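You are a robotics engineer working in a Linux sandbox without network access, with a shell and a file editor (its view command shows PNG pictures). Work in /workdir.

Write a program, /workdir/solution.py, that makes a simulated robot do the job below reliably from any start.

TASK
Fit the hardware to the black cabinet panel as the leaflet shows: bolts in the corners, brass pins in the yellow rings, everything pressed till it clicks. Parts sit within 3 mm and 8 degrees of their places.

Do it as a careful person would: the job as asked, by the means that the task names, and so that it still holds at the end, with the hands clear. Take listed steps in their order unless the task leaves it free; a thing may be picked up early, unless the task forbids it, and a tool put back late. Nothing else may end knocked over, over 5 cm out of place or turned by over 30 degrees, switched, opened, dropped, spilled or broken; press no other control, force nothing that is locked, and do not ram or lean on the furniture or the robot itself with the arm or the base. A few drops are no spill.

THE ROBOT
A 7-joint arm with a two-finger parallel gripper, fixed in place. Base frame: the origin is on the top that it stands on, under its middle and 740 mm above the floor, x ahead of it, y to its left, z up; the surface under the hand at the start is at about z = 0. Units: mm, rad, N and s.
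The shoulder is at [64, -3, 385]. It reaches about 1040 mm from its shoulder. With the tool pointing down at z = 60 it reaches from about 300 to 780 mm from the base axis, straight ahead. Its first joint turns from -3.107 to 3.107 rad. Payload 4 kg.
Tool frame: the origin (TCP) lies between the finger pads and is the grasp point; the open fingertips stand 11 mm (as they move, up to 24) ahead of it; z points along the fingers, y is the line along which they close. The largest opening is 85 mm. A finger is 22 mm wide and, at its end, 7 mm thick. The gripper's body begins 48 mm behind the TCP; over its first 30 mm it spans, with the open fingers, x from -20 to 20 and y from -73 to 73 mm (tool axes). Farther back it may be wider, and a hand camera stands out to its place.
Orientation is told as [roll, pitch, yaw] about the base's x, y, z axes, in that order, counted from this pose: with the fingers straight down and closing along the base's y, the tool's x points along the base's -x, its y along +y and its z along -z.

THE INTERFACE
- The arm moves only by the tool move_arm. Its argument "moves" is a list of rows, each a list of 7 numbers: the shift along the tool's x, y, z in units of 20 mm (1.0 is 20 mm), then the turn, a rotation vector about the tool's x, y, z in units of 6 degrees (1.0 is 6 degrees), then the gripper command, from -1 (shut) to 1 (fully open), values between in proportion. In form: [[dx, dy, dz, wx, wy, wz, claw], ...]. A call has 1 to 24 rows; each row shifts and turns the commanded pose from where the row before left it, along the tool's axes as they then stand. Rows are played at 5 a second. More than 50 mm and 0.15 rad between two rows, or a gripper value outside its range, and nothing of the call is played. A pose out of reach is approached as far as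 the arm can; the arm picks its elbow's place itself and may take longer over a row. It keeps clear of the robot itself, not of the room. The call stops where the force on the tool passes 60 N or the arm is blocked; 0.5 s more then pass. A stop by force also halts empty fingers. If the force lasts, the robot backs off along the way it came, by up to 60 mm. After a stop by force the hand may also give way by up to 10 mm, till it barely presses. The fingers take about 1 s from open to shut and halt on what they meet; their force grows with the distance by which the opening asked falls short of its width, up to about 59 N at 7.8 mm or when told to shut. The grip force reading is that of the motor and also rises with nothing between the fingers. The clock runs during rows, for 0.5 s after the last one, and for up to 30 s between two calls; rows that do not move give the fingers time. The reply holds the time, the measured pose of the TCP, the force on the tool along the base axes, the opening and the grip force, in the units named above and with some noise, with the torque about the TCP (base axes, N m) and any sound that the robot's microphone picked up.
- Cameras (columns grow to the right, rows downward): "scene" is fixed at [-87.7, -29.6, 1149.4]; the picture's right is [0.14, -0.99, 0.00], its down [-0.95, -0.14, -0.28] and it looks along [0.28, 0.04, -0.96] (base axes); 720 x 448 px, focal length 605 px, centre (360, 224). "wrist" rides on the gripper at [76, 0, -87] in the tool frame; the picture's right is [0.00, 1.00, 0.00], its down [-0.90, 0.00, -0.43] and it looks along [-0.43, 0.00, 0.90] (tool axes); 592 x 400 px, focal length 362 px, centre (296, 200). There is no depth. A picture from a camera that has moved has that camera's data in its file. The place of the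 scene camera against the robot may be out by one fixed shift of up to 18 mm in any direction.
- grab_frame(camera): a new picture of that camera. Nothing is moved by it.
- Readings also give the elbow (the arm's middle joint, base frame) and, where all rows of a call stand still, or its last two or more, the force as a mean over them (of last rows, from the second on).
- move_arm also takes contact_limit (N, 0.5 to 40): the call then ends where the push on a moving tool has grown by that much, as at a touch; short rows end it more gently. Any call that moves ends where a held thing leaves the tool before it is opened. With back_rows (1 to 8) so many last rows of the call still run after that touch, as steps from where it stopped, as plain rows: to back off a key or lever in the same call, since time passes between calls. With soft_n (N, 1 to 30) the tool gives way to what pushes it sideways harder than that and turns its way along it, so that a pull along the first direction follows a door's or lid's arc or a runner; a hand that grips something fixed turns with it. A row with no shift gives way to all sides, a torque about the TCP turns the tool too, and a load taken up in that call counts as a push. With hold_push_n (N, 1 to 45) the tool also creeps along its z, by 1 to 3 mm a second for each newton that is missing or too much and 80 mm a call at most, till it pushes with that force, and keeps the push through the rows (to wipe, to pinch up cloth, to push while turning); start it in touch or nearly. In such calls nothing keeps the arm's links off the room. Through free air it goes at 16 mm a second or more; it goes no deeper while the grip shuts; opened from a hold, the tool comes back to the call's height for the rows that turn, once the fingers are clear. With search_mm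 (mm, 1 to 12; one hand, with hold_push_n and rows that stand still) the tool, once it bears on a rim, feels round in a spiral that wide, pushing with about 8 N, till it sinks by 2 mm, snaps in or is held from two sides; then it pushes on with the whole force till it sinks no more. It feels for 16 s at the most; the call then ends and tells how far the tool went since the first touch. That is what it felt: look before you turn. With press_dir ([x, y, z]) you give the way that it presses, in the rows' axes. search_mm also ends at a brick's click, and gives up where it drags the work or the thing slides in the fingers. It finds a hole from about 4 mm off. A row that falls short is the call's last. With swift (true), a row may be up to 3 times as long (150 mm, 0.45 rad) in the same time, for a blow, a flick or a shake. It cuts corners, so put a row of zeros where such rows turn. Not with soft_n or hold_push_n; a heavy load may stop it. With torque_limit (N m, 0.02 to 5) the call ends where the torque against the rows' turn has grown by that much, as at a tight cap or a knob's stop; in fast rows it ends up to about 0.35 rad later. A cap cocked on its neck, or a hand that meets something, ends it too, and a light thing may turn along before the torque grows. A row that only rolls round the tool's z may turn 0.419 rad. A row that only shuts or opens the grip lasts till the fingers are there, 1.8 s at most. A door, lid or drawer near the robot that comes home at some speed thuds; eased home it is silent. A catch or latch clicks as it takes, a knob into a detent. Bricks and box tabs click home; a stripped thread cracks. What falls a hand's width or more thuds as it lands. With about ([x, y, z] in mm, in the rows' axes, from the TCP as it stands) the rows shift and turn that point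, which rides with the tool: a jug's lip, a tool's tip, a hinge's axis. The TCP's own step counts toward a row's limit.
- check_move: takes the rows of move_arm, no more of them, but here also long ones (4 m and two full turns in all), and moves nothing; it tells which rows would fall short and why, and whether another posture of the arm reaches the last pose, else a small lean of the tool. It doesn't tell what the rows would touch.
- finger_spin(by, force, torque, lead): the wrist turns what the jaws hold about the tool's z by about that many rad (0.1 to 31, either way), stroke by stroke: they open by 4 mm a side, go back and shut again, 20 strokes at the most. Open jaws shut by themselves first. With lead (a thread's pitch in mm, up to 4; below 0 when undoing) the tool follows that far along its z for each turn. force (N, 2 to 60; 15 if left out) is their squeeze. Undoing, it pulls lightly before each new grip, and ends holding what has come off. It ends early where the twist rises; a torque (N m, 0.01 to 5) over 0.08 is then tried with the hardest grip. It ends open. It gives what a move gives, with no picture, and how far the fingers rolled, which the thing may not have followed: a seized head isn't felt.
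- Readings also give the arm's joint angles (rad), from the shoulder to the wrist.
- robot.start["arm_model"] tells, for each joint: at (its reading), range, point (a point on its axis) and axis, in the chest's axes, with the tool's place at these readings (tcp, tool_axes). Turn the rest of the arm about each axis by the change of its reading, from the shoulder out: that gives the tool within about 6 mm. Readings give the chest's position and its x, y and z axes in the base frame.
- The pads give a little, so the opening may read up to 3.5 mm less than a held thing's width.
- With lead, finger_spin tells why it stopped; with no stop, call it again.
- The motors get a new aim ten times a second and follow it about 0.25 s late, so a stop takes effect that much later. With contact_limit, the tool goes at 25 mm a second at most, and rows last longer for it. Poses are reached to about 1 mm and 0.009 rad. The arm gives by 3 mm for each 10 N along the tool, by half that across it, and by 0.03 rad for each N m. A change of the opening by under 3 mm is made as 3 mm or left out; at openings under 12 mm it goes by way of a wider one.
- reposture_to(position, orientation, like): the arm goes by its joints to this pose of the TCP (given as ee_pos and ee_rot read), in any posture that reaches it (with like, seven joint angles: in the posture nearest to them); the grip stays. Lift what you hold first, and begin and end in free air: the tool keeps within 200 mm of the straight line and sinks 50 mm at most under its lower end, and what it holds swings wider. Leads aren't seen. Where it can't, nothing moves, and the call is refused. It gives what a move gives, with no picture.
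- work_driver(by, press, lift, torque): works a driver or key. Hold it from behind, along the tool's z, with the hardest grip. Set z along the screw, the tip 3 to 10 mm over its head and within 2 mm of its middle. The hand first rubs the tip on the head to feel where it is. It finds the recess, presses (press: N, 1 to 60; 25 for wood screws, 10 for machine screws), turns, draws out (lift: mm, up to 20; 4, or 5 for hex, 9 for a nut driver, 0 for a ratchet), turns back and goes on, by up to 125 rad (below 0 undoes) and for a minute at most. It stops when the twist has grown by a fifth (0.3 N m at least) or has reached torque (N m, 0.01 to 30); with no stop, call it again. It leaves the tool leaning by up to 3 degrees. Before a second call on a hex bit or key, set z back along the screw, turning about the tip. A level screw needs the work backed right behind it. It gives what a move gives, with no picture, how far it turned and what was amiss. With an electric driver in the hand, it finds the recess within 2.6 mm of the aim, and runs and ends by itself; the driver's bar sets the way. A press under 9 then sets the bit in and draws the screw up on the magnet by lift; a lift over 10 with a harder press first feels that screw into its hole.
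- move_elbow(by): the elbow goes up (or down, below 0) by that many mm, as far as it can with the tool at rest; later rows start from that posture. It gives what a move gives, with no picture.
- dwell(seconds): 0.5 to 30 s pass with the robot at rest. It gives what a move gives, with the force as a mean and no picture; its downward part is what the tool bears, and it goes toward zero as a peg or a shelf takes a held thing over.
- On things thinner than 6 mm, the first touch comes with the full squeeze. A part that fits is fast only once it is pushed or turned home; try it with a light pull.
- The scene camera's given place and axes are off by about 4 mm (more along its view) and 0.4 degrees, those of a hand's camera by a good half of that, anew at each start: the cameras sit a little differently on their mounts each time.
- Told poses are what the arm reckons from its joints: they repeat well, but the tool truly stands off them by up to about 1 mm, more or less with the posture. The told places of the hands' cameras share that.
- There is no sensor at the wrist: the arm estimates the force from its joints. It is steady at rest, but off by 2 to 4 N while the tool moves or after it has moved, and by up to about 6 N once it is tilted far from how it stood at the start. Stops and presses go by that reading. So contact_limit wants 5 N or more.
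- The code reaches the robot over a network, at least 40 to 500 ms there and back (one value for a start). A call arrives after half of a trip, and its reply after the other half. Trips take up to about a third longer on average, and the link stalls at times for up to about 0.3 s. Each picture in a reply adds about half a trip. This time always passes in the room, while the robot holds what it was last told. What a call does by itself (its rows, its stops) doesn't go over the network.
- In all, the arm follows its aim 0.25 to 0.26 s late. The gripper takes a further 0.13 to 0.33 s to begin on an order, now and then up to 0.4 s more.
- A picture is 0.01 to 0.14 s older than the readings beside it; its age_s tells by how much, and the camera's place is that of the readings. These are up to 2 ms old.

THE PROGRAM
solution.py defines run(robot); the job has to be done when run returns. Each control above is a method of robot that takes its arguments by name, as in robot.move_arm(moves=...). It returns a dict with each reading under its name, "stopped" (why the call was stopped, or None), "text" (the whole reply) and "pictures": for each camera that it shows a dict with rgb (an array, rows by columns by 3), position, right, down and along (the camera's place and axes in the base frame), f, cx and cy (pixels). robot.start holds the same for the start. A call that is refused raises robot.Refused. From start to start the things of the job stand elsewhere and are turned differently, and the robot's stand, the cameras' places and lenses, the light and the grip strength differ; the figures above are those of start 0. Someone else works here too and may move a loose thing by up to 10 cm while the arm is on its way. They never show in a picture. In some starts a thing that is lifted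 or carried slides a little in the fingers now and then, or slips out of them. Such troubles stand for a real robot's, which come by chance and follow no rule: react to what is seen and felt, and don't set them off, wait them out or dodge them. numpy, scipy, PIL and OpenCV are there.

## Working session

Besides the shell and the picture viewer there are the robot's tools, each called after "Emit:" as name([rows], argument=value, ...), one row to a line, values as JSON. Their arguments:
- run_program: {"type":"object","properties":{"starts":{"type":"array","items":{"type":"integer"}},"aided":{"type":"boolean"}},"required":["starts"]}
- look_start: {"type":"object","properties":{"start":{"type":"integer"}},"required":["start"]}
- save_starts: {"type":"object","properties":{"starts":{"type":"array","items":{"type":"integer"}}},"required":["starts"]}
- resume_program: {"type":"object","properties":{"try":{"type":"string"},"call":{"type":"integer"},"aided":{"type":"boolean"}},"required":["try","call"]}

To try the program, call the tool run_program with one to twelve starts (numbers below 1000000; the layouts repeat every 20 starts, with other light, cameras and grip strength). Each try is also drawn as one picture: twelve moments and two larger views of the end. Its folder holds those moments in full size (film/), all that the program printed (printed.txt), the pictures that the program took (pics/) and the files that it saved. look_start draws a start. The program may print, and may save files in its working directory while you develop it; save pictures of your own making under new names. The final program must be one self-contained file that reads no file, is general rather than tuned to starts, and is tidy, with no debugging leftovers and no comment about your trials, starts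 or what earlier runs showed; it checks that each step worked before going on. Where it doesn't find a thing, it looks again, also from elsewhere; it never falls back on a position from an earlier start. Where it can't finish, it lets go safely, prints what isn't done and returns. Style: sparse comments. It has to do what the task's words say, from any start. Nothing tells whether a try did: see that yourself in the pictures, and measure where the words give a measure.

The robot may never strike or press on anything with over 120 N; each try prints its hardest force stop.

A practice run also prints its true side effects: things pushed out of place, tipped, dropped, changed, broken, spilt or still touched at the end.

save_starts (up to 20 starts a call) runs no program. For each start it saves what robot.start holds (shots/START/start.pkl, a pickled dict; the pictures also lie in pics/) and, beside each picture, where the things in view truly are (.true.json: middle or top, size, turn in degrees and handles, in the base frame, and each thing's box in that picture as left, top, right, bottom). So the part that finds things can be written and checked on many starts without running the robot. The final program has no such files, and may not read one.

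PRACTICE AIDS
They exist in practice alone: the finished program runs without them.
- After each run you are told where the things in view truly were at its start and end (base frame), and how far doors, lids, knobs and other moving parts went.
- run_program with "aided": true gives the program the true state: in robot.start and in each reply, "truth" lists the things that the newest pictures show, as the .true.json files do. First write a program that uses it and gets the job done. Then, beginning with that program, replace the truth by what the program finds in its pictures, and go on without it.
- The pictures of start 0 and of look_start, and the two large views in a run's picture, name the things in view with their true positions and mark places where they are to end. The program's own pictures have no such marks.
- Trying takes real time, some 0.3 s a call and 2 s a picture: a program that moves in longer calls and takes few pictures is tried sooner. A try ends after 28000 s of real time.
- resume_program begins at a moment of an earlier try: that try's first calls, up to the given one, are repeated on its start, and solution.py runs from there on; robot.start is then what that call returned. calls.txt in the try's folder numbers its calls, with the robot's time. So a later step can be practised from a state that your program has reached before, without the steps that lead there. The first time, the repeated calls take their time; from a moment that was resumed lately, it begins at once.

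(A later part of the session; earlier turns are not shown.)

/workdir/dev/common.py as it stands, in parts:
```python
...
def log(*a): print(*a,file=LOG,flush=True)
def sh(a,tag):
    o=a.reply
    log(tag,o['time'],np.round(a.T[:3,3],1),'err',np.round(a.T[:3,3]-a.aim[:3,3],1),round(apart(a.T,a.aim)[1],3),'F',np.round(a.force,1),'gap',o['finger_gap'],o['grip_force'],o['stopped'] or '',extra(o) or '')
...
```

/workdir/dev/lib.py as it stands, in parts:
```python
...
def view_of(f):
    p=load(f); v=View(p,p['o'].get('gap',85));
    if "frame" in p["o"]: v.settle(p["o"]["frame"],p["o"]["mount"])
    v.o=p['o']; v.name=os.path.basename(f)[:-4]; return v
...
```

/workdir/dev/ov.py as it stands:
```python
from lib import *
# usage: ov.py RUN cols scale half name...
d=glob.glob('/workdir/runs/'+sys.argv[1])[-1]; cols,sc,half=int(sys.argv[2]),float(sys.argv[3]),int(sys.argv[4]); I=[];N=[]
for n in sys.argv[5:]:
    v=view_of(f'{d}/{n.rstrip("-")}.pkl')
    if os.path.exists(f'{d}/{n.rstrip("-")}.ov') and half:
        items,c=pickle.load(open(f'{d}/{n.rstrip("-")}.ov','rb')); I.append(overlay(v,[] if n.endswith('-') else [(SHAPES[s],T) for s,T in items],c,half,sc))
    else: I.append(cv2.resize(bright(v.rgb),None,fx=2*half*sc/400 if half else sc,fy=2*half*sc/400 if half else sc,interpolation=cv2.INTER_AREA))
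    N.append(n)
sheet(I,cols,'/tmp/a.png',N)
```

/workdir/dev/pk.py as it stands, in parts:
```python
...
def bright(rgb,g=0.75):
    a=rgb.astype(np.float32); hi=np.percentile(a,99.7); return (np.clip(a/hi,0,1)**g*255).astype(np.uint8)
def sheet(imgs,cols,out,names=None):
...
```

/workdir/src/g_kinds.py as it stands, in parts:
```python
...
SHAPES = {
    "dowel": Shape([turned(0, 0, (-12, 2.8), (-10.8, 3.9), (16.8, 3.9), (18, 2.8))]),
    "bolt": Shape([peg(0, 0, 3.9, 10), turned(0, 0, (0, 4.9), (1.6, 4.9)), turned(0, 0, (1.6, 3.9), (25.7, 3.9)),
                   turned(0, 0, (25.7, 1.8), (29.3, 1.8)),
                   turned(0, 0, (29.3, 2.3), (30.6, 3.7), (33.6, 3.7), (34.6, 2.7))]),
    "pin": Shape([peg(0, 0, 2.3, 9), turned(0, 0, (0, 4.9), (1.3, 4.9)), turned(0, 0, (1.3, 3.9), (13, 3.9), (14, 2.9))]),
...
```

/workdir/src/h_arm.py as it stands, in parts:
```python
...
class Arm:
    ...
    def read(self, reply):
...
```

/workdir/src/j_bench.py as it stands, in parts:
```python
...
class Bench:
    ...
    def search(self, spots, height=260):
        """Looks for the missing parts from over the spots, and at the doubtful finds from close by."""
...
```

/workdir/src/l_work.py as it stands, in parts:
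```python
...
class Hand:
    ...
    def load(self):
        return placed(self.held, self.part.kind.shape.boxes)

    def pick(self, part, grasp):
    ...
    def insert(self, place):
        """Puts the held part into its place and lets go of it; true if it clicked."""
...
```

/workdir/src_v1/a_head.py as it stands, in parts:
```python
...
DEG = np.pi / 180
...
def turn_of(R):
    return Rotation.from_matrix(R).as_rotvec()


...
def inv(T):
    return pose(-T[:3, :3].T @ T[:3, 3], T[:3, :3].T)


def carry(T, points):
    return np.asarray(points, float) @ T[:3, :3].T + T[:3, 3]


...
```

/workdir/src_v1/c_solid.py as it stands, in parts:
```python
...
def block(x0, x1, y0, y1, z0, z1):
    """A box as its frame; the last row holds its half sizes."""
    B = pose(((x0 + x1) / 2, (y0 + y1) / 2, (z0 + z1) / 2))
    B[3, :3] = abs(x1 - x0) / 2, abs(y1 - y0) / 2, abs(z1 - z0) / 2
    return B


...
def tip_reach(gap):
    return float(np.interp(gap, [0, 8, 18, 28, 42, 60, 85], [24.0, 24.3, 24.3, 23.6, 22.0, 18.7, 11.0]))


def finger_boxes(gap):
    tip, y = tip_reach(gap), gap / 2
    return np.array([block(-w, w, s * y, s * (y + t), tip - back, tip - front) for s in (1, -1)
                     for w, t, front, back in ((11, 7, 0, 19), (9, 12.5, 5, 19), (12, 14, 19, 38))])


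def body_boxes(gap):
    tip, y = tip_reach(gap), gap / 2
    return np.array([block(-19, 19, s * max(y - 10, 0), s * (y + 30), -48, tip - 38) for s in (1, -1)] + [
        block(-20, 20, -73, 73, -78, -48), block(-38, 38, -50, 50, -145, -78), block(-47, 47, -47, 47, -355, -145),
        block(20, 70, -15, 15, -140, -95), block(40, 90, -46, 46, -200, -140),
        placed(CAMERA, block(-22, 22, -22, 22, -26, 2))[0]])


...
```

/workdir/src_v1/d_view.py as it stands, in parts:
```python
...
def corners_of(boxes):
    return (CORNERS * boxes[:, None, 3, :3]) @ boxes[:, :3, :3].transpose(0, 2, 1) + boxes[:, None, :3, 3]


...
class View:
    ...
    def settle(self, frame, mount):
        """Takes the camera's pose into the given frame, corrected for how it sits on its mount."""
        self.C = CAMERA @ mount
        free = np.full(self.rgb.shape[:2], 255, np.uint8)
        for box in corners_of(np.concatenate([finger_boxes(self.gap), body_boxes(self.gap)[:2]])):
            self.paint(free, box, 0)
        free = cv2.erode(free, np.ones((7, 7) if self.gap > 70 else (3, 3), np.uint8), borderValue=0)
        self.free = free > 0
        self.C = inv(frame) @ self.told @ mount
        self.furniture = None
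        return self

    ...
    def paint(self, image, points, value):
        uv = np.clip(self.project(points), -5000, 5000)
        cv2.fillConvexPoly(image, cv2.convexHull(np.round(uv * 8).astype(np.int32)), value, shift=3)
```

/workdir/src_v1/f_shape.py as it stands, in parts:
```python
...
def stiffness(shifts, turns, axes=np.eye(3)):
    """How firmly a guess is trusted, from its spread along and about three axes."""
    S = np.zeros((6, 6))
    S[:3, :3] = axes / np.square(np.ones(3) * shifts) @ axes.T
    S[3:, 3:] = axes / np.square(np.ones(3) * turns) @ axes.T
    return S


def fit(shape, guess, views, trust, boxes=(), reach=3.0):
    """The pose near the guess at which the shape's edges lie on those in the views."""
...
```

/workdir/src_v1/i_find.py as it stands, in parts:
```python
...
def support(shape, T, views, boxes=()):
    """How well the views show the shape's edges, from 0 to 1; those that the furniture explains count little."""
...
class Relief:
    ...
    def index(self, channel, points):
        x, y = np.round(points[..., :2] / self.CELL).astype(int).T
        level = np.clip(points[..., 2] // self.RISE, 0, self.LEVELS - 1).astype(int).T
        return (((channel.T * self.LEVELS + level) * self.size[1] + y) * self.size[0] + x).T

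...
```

View /tmp/a.png

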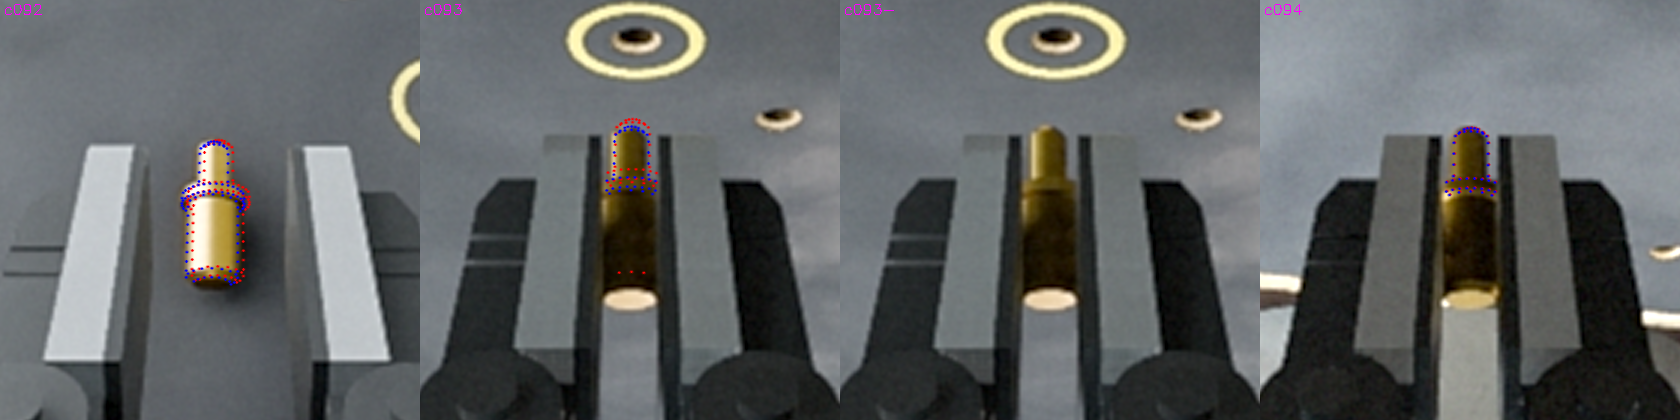

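```bash
cd /workdir && python - <<'E'
s=open('src/d_view.py').read()
s=s.replace('''        for box in corners_of(np.concatenate([finger_boxes(self.gap), body_boxes(self.gap)[:2]])):
            self.paint(free, box, 0)
        free = cv2.erode(free, np.ones((7, 7) if self.gap > 70 else (3, 3), np.uint8), borderValue=0)
''','''        tip, y = tip_reach(self.gap), self.gap / 2 + 0.5
        links = [block(-w, w, s * (y - inner), s * (y + outer), back, front) for s in (1, -1) for w, inner, outer, back, front in (
            (11, 0, 8, tip - 38, tip - 1), (9, 0, 15, tip - 38, tip - 5), (19, min(y - 4, 10), 30, -48, tip - 38))]
        for box in corners_of(np.array(links)):
            self.paint(free, box, 0)
        free = cv2.erode(free, np.ones((7, 7) if self.gap > 70 else (3, 1), np.uint8), borderValue=0)
''')
open('src/d_view.py','w').write(s)
E
cat > /tmp/t.py <<'E'
import sys; sys.path.insert(0,'/workdir/dev')
from lib import *
I=[]
d='/workdir/runs/022_start240/'
L=open(d+'log.txt').read().split('\n')
names=['c093','c092']+[next(l for l in L[i:] if l.startswith('inhand')).split()[-1] for i,l in enumerate(L) if l.startswith(('pick plate','pick hinge w','pick hanger cover'))][1::2]+['c091']
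for n in names[:6]:
    v=view_of(d+n+'.pkl'); im=bright(v.rgb).copy()
    c,_=cv2.findContours(v.free.astype(np.uint8),cv2.RETR_LIST,cv2.CHAIN_APPROX_NONE); cv2.drawContours(im,c,-1,(255,0,0),1); I.append(im)
sheet(I,3,'/tmp/a.png',names)
E
python /tmp/t.py
```

```text
(no output)
```

View /tmp/a.png

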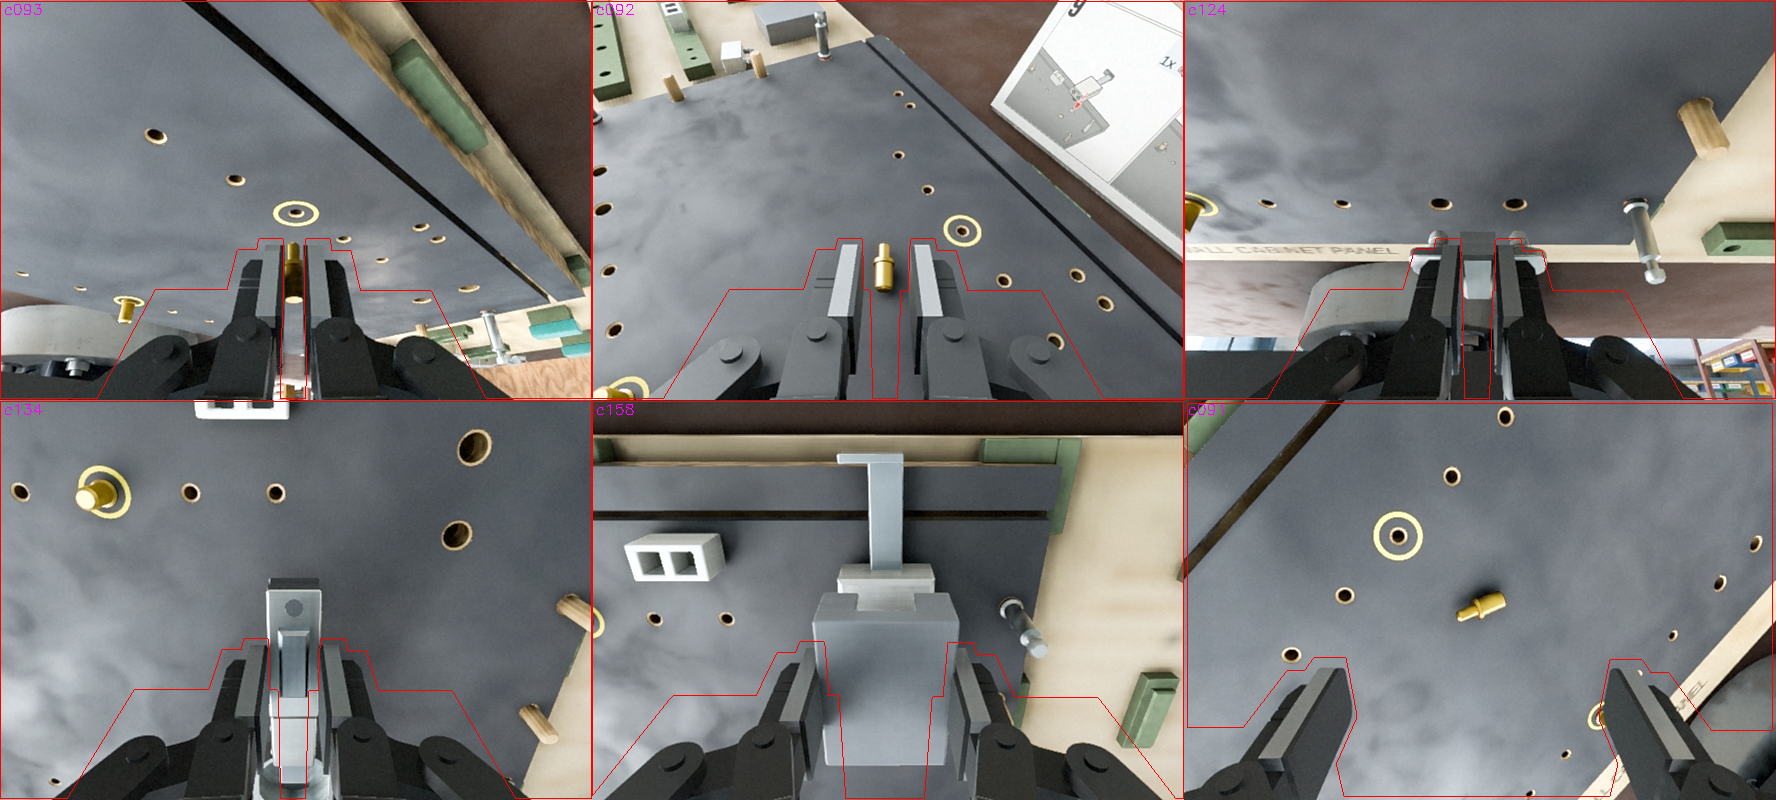

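```bash
cd /workdir && python - <<'E'
s=open('src/d_view.py').read()
a=s.index("        tip, y = tip_reach(self.gap), self.gap / 2 + 0.5"); b=s.index("        for box in corners_of(np.array(links))")
s=s[:a]+'''        tip, y = tip_reach(self.gap), self.gap / 2 + 0.7
        links = [block(-w, w, s * y, s * (y + thick), tip - back, tip - front) for s in (1, -1)
                 for w, thick, front, back in ((11, 7.5, 2, 42), (8, 15, 5, 42), (15, 31, 42, 70))]
'''+s[b:]
open('src/d_view.py','w').write(s)
E
python /tmp/t.py; cat > dev/t_hand.py <<'E'
from lib import *
NAMES={'wooden dowel':'dowel','connecting bolt':'bolt','brass shelf pin':'pin','back panel clip':'clip','cross plate':'plate','door hinge':'hinge','hinge cover':'hinge cover','wall hanger':'hanger','hanger cover':'hanger cover'}
np.set_printoptions(precision=1,floatmode='fixed',sign=' ')
for d in sorted(glob.glob('/workdir/runs/'+sys.argv[1])):
    L=open(d+'/log.txt').read().split('\n')
    for i,l in enumerate(L):
        if l.startswith('pick'): pick=l
        if not l.startswith('inhand') or pick.split()[1] not in ('dowel','pin'): continue
        ln=int(re.search(r'lean (-?\d+)',pick).group(1)) if (re:=__import__('re')) else 0
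        if not L[i+1].startswith('slack') or abs(ln)<15: continue
        n=l.split()[-1]; v=view_of(f'{d}/{n}.pkl'); items,_=pickle.load(open(f'{d}/{n}.ov','rb')); name,guess=items[0]; sh=SHAPES[name]; ax=v.o['T'][:3,:3]
        tr=[carry(inv(v.o['frame']),t['centre']) for t in v.o.get('truth') or [] if NAMES.get(t['name'])==name]
        m=carry(guess,sh.middle); tr=min(tr,key=lambda t:np.linalg.norm(t-m),default=m*np.nan)
        T=fit(sh,guess,[v],stiffness((1.2,0.15,1.2),(0.004,0.02,0.004),ax),(),2.5)
        print(d[-3:],n,name,ln,'%.2f>%.2f'%(support(sh,guess,[v]),support(sh,T,[v])),'fit',((carry(T,sh.middle)-m)@ax)[[0,2]],'%.1f'%(turn_of(T[:3,:3]@guess[:3,:3].T)@ax[:,1]/DEG),'truth',(tr-m)@ax)
E
python dev/t_hand.py '022_*'
```

```text
240 c032 dowel -20 0.34>0.51 fit [ 1.0  0.9] 0.1 truth [ 1.0  0.3  1.0]
240 c037 dowel -20 0.29>0.46 fit [ 1.2  0.9] -0.3 truth [ 1.1  0.2 -0.1]
240 c038 dowel -20 0.48>0.50 fit [-0.3  0.1] 0.1 truth [-0.1 -0.2 -4.1]
240 c044 dowel -20 0.42>0.53 fit [-0.4 -0.1] -0.0 truth [-0.7  0.2 -0.5]
240 c045 dowel -20 0.40>0.48 fit [ 0.6  0.2] -1.2 truth [ 0.0  0.0 -0.3]
240 c054 dowel 70 0.46>0.62 fit [-0.9 -1.6] -0.0 truth [-1.3 -0.3 -0.4]
240 c083 pin 66 0.52>0.58 fit [ 0.1  0.4] -0.2 truth [-1.2 -0.4  2.6]
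240 c084 pin 66 0.52>0.61 fit [-0.4 -0.2] -0.1 truth [-1.4 -0.8  1.6]
240 c093 pin 65 0.34>0.54 fit [-0.8 -0.7] -0.0 truth [-0.7 -0.7 -0.5]
241 c039 dowel -20 0.41>0.43 fit [ 0.1  0.3] -0.2 truth [ 1.3 -0.4  0.1]
241 c044 dowel -19 0.41>0.44 fit [ 0.7  0.6] 0.1 truth [ 0.2  0.1  3.1]
241 c078 pin 64 0.47>0.49 fit [-0.4  0.2] -0.0 truth [-0.3  0.9  1.8]
241 c079 pin 64 0.33>0.45 fit [ 1.1  0.4] 0.2 truth [ 2.0  0.6  0.9]
243 c025 dowel -20 0.52>0.57 fit [ 0.1 -0.4] 0.6 truth [ 0.9 -0.1 -0.9]
243 c034 dowel 70 0.51>0.69 fit [-0.7 -0.3] -0.1 truth [-0.7  0.5  0.6]
243 c043 dowel 70 0.48>0.67 fit [-0.6 -0.9] 0.0 truth [-0.9  0.3 -0.8]
243 c071 dowel -49 0.46>0.69 fit [ 1.0  0.4] -0.5 truth [ 0.2  0.4  1.0]
243 c072 dowel -49 0.43>0.60 fit [ 1.0  0.4] -0.2 truth [ 5.1  0.5 -4.8]
243 c073 dowel -49 0.34>0.50 fit [-0.4 -0.7] -0.4 truth [ 4.2  0.7 -7.1]
243 c207 pin 64 0.39>0.52 fit [-1.0 -0.6] 0.1 truth [-0.1 -0.1  0.1]
243 c221 pin 64 0.44>0.58 fit [-0.3 -0.6] -0.1 truth [-0.7  0.5  0.2]
244 c025 dowel -20 0.49>0.54 fit [ 0.3  0.2] 0.0 truth [ 0.8 -0.9  0.4]
244 c030 dowel -20 0.37>0.53 fit [-1.0 -0.1] 0.2 truth [-0.7 -0.2  0.5]
244 c039 dowel -20 0.48>0.64 fit [ 0.5  0.8] 0.5 truth [ 0.7  0.2  0.9]
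244 c043 dowel 70 0.43>0.63 fit [-0.4 -1.1] 0.4 truth [-0.6 -0.3 -0.7]
244 c054 dowel 70 0.65>0.70 fit [ 0.1 -0.4] 0.4 truth [-0.2 -0.7  0.3]
244 c083 pin 67 0.44>0.44 fit [-0.5 -0.1] -0.1 truth [-1.3  0.0  0.8]
244 c084 pin 67 0.50>0.48 fit [-0.3  0.0] 0.0 truth [-0.8 -0.2  1.0]
244 c103 pin 65 0.39>0.56 fit [-0.7 -0.5] 0.2 truth [-0.5 -0.4 -0.5]
244 c108 pin -20 0.48>0.68 fit [-1.0 -0.1] -0.1 truth [-0.6 -0.1 -0.7]
244 c125 pin 65 0.39>0.49 fit [-0.4 -0.4] 0.1 truth [-0.7 -0.8  0.9]
```

View /tmp/a.png

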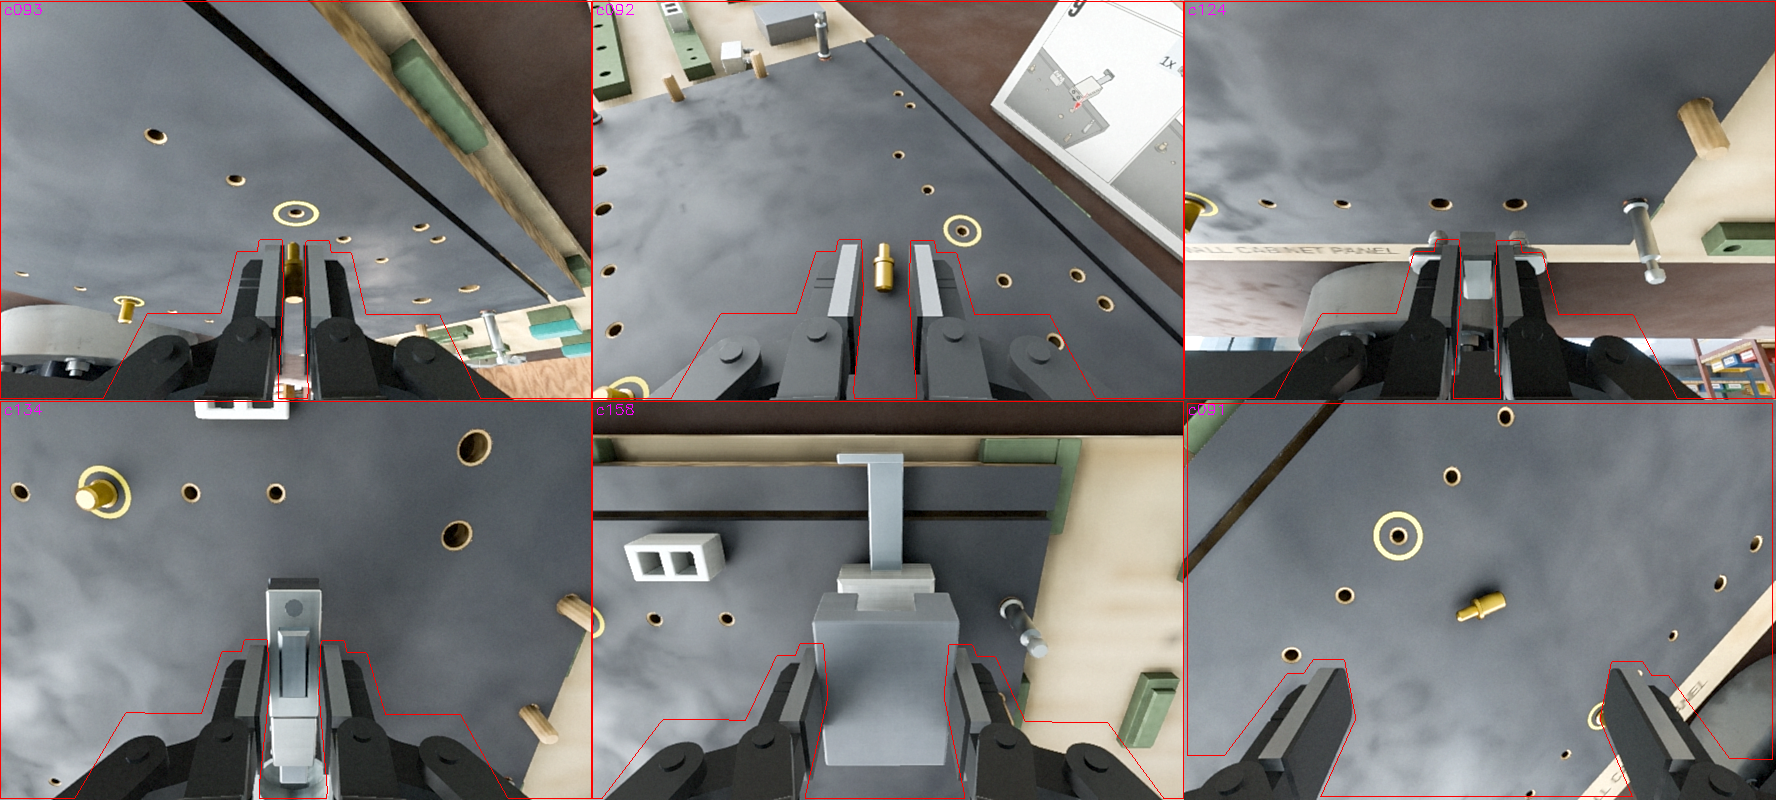

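```bash
cd /workdir && grep -h -B2 -A4 "^felt" runs/022_start24*/log.txt | grep -v "   !" | cut -c1-330; sed -n '/c208/,/c213/p' runs/022_start243/log.txt | head -5;  grep -h -B3 -A1 "^met" runs/022_start243/log.txt | tail -11 | cut -c1-200
```

```text
    push h 4.3 aim -0.8 F [ 3.0  2.0 15.0] xy [-0.3  0.7] gap 7.4
felt 939.5 [ -4.6 -74.5  61.8] err [0.0 0.0 0.0] 0.0 F [ 1.4 -1.1  8.1] gap 7.4 70.7 stopped in row 3: it sank and bears again, or is held from two sides; the commanded pose is now the measured one ['the tool went since the first touch: [0.1, -0.4, -5.4]', 'stopped in row 3: it sank and bears again, or is held from two sides; th
    push h 2.1 aim 0.7 F [ 0.0 -2.0  2.0] xy [0.0 0.1] gap 7.4
    push h 2.1 aim -0.8 F [ 0.0 -2.0  7.0] xy [0.0 0.2] gap 7.4
    push h 1.9 aim -2.3 F [ 0.0 -2.0 10.0] xy [-0.1  0.2] gap 7.4
    push h 1.5 aim -3.7 F [ 1.0 -2.0 13.0] xy [-0.1  0.3] gap 7.4
--
    push h 6.7 aim -1.7 F [-3.0 -0.0 15.0] xy [0.2 0.4] gap 7.6
felt 863.9 [193.0 -67.0  68.9] err [ 9.6 -6.3  0.6] 0.039 F [-2.6  1.3  8.8] gap 7.6 68.5  ['the tool went since the first touch: [-5.9, -10.0, -2.8]']
blocked at 13.6
   reposture [-2.0  0.9 -0.9  2.2 -0.1 -0.1  1.3] [-1.4  0.7 -0.0  2.3 -1.8  0.6  2.8]
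inhand 0.31>0.58 k1 0.67 [-0.0 -0.1 -0.3] [ 0.0 -3.2  0.0] c073
slack [0.0 0.0 0.0] detour [0.0 0.0 0.0]
--
    push h 5.7 aim -0.2 F [-6.0 -1.0 14.0] xy [-0.4 -0.1] gap 7.6
felt 898.0 [182.4 -58.8  67.6] err [-0.2  3.3  0.8] 0.018 F [-1.4  1.2  8.6] gap 7.6 68.9  ['the tool went since the first touch: [2.9, 0.4, 0.0]']
blocked at 13.8
TROUBLE the part does not go in
   reposture [-1.5  1.1 -1.0  2.1  0.2  0.3  1.5] [-0.8  0.7 -0.0  2.2 -1.3  0.8  2.8]
inhand 0.32>0.66 k0 0.71 [0.6 0.0 0.4] [ 0.0 -0.1  0.0] c074
--
    push h 6.8 aim 0.1 F [-1.0 -2.0 13.0] xy [ 0.4 -0.2] gap 8.0
felt 1064.3 [181.4 -39.9  58.2] err [0.0 0.0 0.0] 0.0 F [-0.8  1.9  7.7] gap 7.6 69.0 stopped in row 3: it sank and bears again, or is held from two sides; the commanded pose is now the measured one ['the tool went since the first touch: [-2.4, 10.3, -10.4]', 'stopped in row 3: it sank and bears again, or is held from two sides;
    push h 0.8 aim -0.2 F [-2.0  1.0 -1.0] xy [-0.1  0.0] gap 7.6
    push h 0.8 aim -1.2 F [-2.0  1.0  2.0] xy [-0.1  0.0] gap 7.6
    push h 0.8 aim -2.2 F [-3.0  0.0  4.0] xy [-0.1  0.0] gap 7.6
    push h 0.8 aim -3.2 F [-3.0 -0.0  7.0] xy [-0.1  0.1] gap 7.6
--
    push h 4.4 aim -1.4 F [ 3.0  1.0 13.0] xy [-0.2  0.6] gap 7.8
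felt 756.8 [ -7.6 -68.3  63.3] err [-2.5  5.8 -4.2] 0.045 F [ 0.7 -1.3  8.1] gap 7.8 73.9  ['the tool went since the first touch: [5.8, 2.2, -2.0]']
    push h 3.6 aim 2.2 F [ 1.0 -2.0 10.0] xy [0.5 0.1] gap 7.8
    push h 3.6 aim 0.8 F [ 2.0 -1.0 13.0] xy [0.4 0.1] gap 7.8
    push h 3.6 aim -0.2 F [ 2.0 -0.0 15.0] xy [0.4 0.2] gap 7.8
stands pin 0.14 [0.5 0.0 5.1] tilt 0.8 truth [-3.4 10.9  2.4] tilt 95 yaw 210 c085
inhand 0.38>0.53 k0 0.59 [0.3 0.1 0.1] [-0.0  0.5  0.0] c208
    push h 1.7 aim 2.8 F [-1.0 -0.0 -1.0] xy [-0.0 -0.3] gap 7.6
    push h 1.5 aim 1.2 F [-2.0  0.0  1.0] xy [0.2 0.1] gap 7.6
    push h 1.4 aim -0.1 F [-2.0  0.0  5.0] xy [0.2 0.1] gap 7.6
    push h 1.4 aim -1.1 F [-1.0  1.0  7.0] xy [0.2 0.1] gap 7.6
--
locate hanger cover [-279.8   75.6   25.5] 0.75 -> True [-279.1   75.7   26.2] 0.76 tilt 0 views 285 286
plan hanger cover [-279.1   75.7   26.2] 1.4 inf
pick hanger cover w 42/51 lean 0 cost 1.1 seen 0.69 of 0.76 moved [ 0.1  0.6 -0.1] 0.2 deg c287
met 3406.9 [-279.2   76.0   43.2] err [-0.1 -0.3  2.5] 0.01 F [-1.3 -0.6  5.2] gap 50.4 0.9  
TROUBLE the fingers met something
locate hanger cover [-279.1   75.7   26.2] 0.76 -> True [-279.3   75.9   26.2] 0.74 tilt 1 views 288 289
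plan hanger cover [-279.3   75.9   26.2] 1.8 inf
pick hanger cover w 42/51 lean -10 cost 1.4 seen 0.71 of 0.74 moved [ 0.3 -0.3 -0.2] 0.3 deg c290
met 3423.2 [-279.4   77.5   44.5] err [-0.3  0.3  2.6] 0.008 F [-0.7  0.1  3.0] gap 50.4 1.0  
TROUBLE the fingers met something
```

```bash
cd /workdir && python dev/ov.py 022_start243 4 3 70 c058 c064 c287 c135; grep -n -E "^(locate|TROUBLE|pick|gripped|stands|blocked|inhand|=====|missing)|   ! " runs/022_start243/log.txt | sed -n '38,100p' | cut -c1-150 | grep -v "^.*inhand" | tail -42
```

```text
184:locate dowel [-102.7  -36.7   40.8] 0.60 -> True [-103.3  -36.7   42.2] 0.46 tilt 89 views 59 60
187:pick dowel w 8/17 lean -49 cost 3.5 seen 0.67 of 0.46 moved [ 0.4 -0.3  0.2] 0.0 deg c061
189:TROUBLE the fingers met something
190:locate dowel [-103.3  -36.7   42.2] 0.46 -> True [-103.2  -36.6   41.8] 0.48 tilt 89 views 62 63
192:pick dowel w 8/17 lean -19 cost 3.0 seen 0.70 of 0.48 moved [ 0.2 -0.3  0.1] 0.1 deg c064
194:TROUBLE the fingers met something
196:locate dowel [-103.2  -36.6   41.8] 0.48 -> True [-103.0  -36.8   41.7] 0.49 tilt 89 views 65 66
199:pick dowel w 8/17 lean -29 cost 3.3 seen 0.74 of 0.49 moved [-0.2 -0.5  0.2] 0.1 deg c067
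201:TROUBLE the fingers met something
202:locate dowel [-103.0  -36.8   41.7] 0.49 -> True [-103.0  -36.8   41.9] 0.49 tilt 91 views 68 69
204:pick dowel w 8/17 lean -49 cost 3.7 seen 0.65 of 0.49 moved [-0.0 -0.1  0.1] 0.1 deg c070
205:gripped 813.6 [-93.7 -20.6  61.8] err [ 0.5 -0.2  1.7] 0.006 F [1.6 0.1 3.9] gap 7.6 68.2  
215:blocked at 15.3
228:   ! 863.9 [193.0 -67.0  68.9] [-3.0  1.0  9.0] ['the tool went since the first touch: [-5.9, -10.0, -2.8]']
230:blocked at 13.6
242:   ! 898.0 [182.4 -58.8  67.6] [-1.0  1.0  9.0] ['the tool went since the first touch: [2.9, 0.4, 0.0]']
244:blocked at 13.8
245:TROUBLE the part does not go in
251:locate dowel [-69.8  20.1  47.5] 0.49 -> True [-69.3  19.1  51.9] 0.49 tilt 1 views 75 76
253:pick dowel w 8/17 lean 1 cost 1.3 seen 0.74 of 0.49 moved [ 0.3 -0.1  0.1] 0.2 deg c077
254:gripped 962.2 [-69.3  19.2  68.9] err [ 0.2 -0.4 -0.2] 0.003 F [-1.9  0.5  0.3] gap 8.0 68.5  
265:blocked at 15.4
268:TROUBLE the part sits badly in the fingers
274:locate dowel [-69.5  20.1  46.9] 0.49 -> True [-68.0  16.4  52.0] 0.46 tilt 1 views 81 82
276:pick dowel w 8/17 lean 1 cost 1.3 seen 0.74 of 0.46 moved [0.0 0.0 0.1] 0.1 deg c083
277:gripped 1017.9 [-68.2  16.5  69.7] err [ 0.3 -0.3  0.1] 0.003 F [-1.4  0.8  1.1] gap 8.0 68.2  
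286:blocked at 15.2
299:   ! 1064.3 [181.4 -39.9  58.2] [-1.0  2.0  8.0] ['the tool went since the first touch: [-2.4, 10.3, -10.4]', 'stopped in row 3: it sank and bears
315:stands dowel 0.61 [-11.1  -0.2   4.9] tilt 0.4 truth [-5.6  0.8 12.0] tilt 0 yaw 87 c087
317:stands dowel 0.34 [-10.3  -0.0   7.1] tilt 0.5 truth [-5.6  0.8 12.0] tilt 0 yaw 87 c088
318:locate dowel [177.9 -40.4  40.2] 0.46 -> True [182.4 -38.4  48.6] 0.59 tilt 179 views 90 91
320:pick dowel w 8/17 lean 1 cost 1.3 seen 0.74 of 0.59 moved [-0.2 -0.0  0.0] 0.2 deg c092
321:gripped 1113.5 [182.7 -38.9  65.8] err [ 0.5 -0.3 -0.5] 0.006 F [-1.4  2.5 -1.6] gap 7.6 68.7  
345:stands dowel 0.70 [ 0.4 -0.1  6.4] tilt 1.1 truth [ 1.4 -0.2  5.0] tilt 0 yaw 178 c094
358:   ! 1176.8 [187.5 -40.4  72.3] [-2.0  2.0 36.0] ['heard: snap']
360:===== dowel [189.0  20.0] 1178.0
362:locate dowel [ -18.2 -171.8   28.8] 0.58 -> False [ -18.2 -171.8   28.8] 0.58 tilt 146 views 104 105
363:locate dowel [  10.4 -175.7   30.3] 0.48 -> False [ -18.2 -171.8   28.8] 0.58 tilt 146 views 102 105
364:locate dowel [ -39.2 -193.4    4.5] 0.40 -> False [ -18.2 -171.8   28.8] 0.58 tilt 146 views 101 105
365:locate dowel [  -1.0 -168.5   28.9] 0.60 -> False [ -18.2 -171.8   28.8] 0.58 tilt 146 views 99 105
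366:TROUBLE the part is not where it was
370:locate dowel [ -17.8 -174.4   27.1] 0.38 -> True [ -22.3 -172.5   31.5] 0.44 tilt 161 views 115 117
```

View /tmp/a.png

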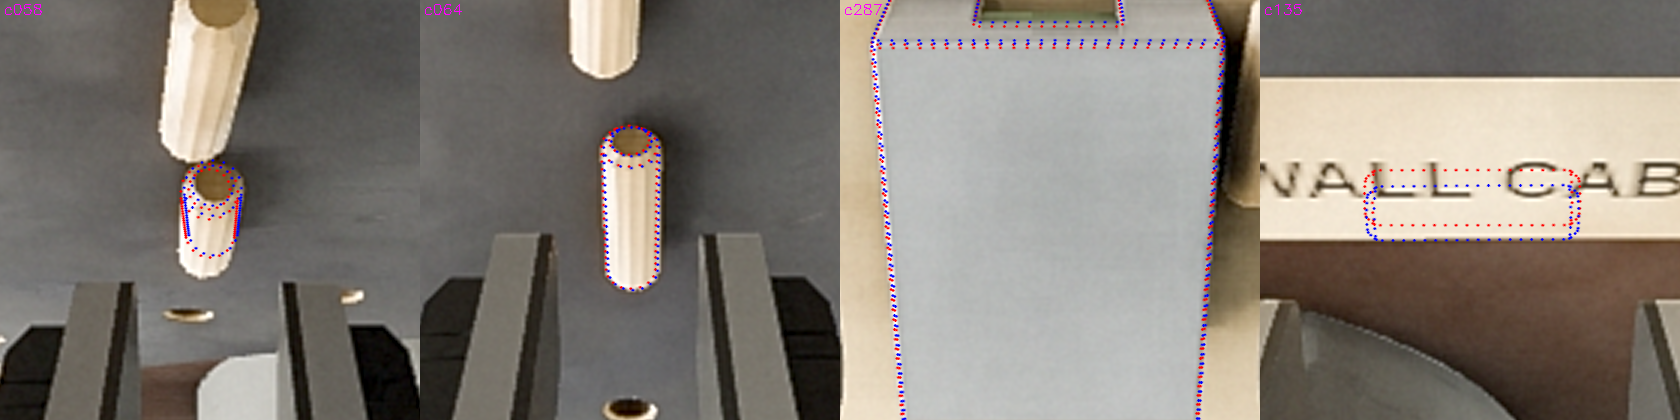

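```bash
cd /workdir && cat mk.sh && wc -l src/*.py dev/*.py && ls runs | tail -20
```

```text
#!/bin/sh
cd /workdir && cat src/[a-z]_*.py "$@" > solution.py
    84 src/a_head.py
    63 src/b_kin.py
    67 src/c_solid.py
    90 src/d_view.py
   114 src/e_panel.py
   150 src/f_shape.py
   124 src/g_kinds.py
   189 src/h_arm.py
   332 src/i_find.py
   176 src/j_bench.py
   240 src/k_grasp.py
   199 src/l_work.py
   106 src/m_job.py
    35 dev/base0.py
    43 dev/common.py
    14 dev/data.py
    76 dev/hand0.py
    21 dev/lib.py
    20 dev/m1.py
    15 dev/m2.py
    27 dev/model1.py
    10 dev/ov.py
    24 dev/pk.py
    58 dev/shapefit.py
    10 dev/sheet.py
    14 dev/snaps.py
    33 dev/survey0.py
     4 dev/survey1.py
     6 dev/t_crop.py
    11 dev/t_dbg.py
    19 dev/t_geom.py
    15 dev/t_hand.py
     9 dev/t_home.py
     8 dev/t_kin.py
    19 dev/t_list.py
    21 dev/t_map.py
    12 dev/t_panel.py
    31 dev/t_plan.py
    23 dev/t_search.py
    14 dev/tab.py
    28 dev/tab2.py
    33 dev/x1.py
    18 dev/x2.py
  2605 total
018_start207
018_start208
018_start209
019_start210
019_start211
019_start212
019_start213
019_start214
019_start215
019_start216
019_start217
019_start218
019_start219
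020_start220
020_start225
021_start227
022_start240
022_start241
022_start243
022_start244
```

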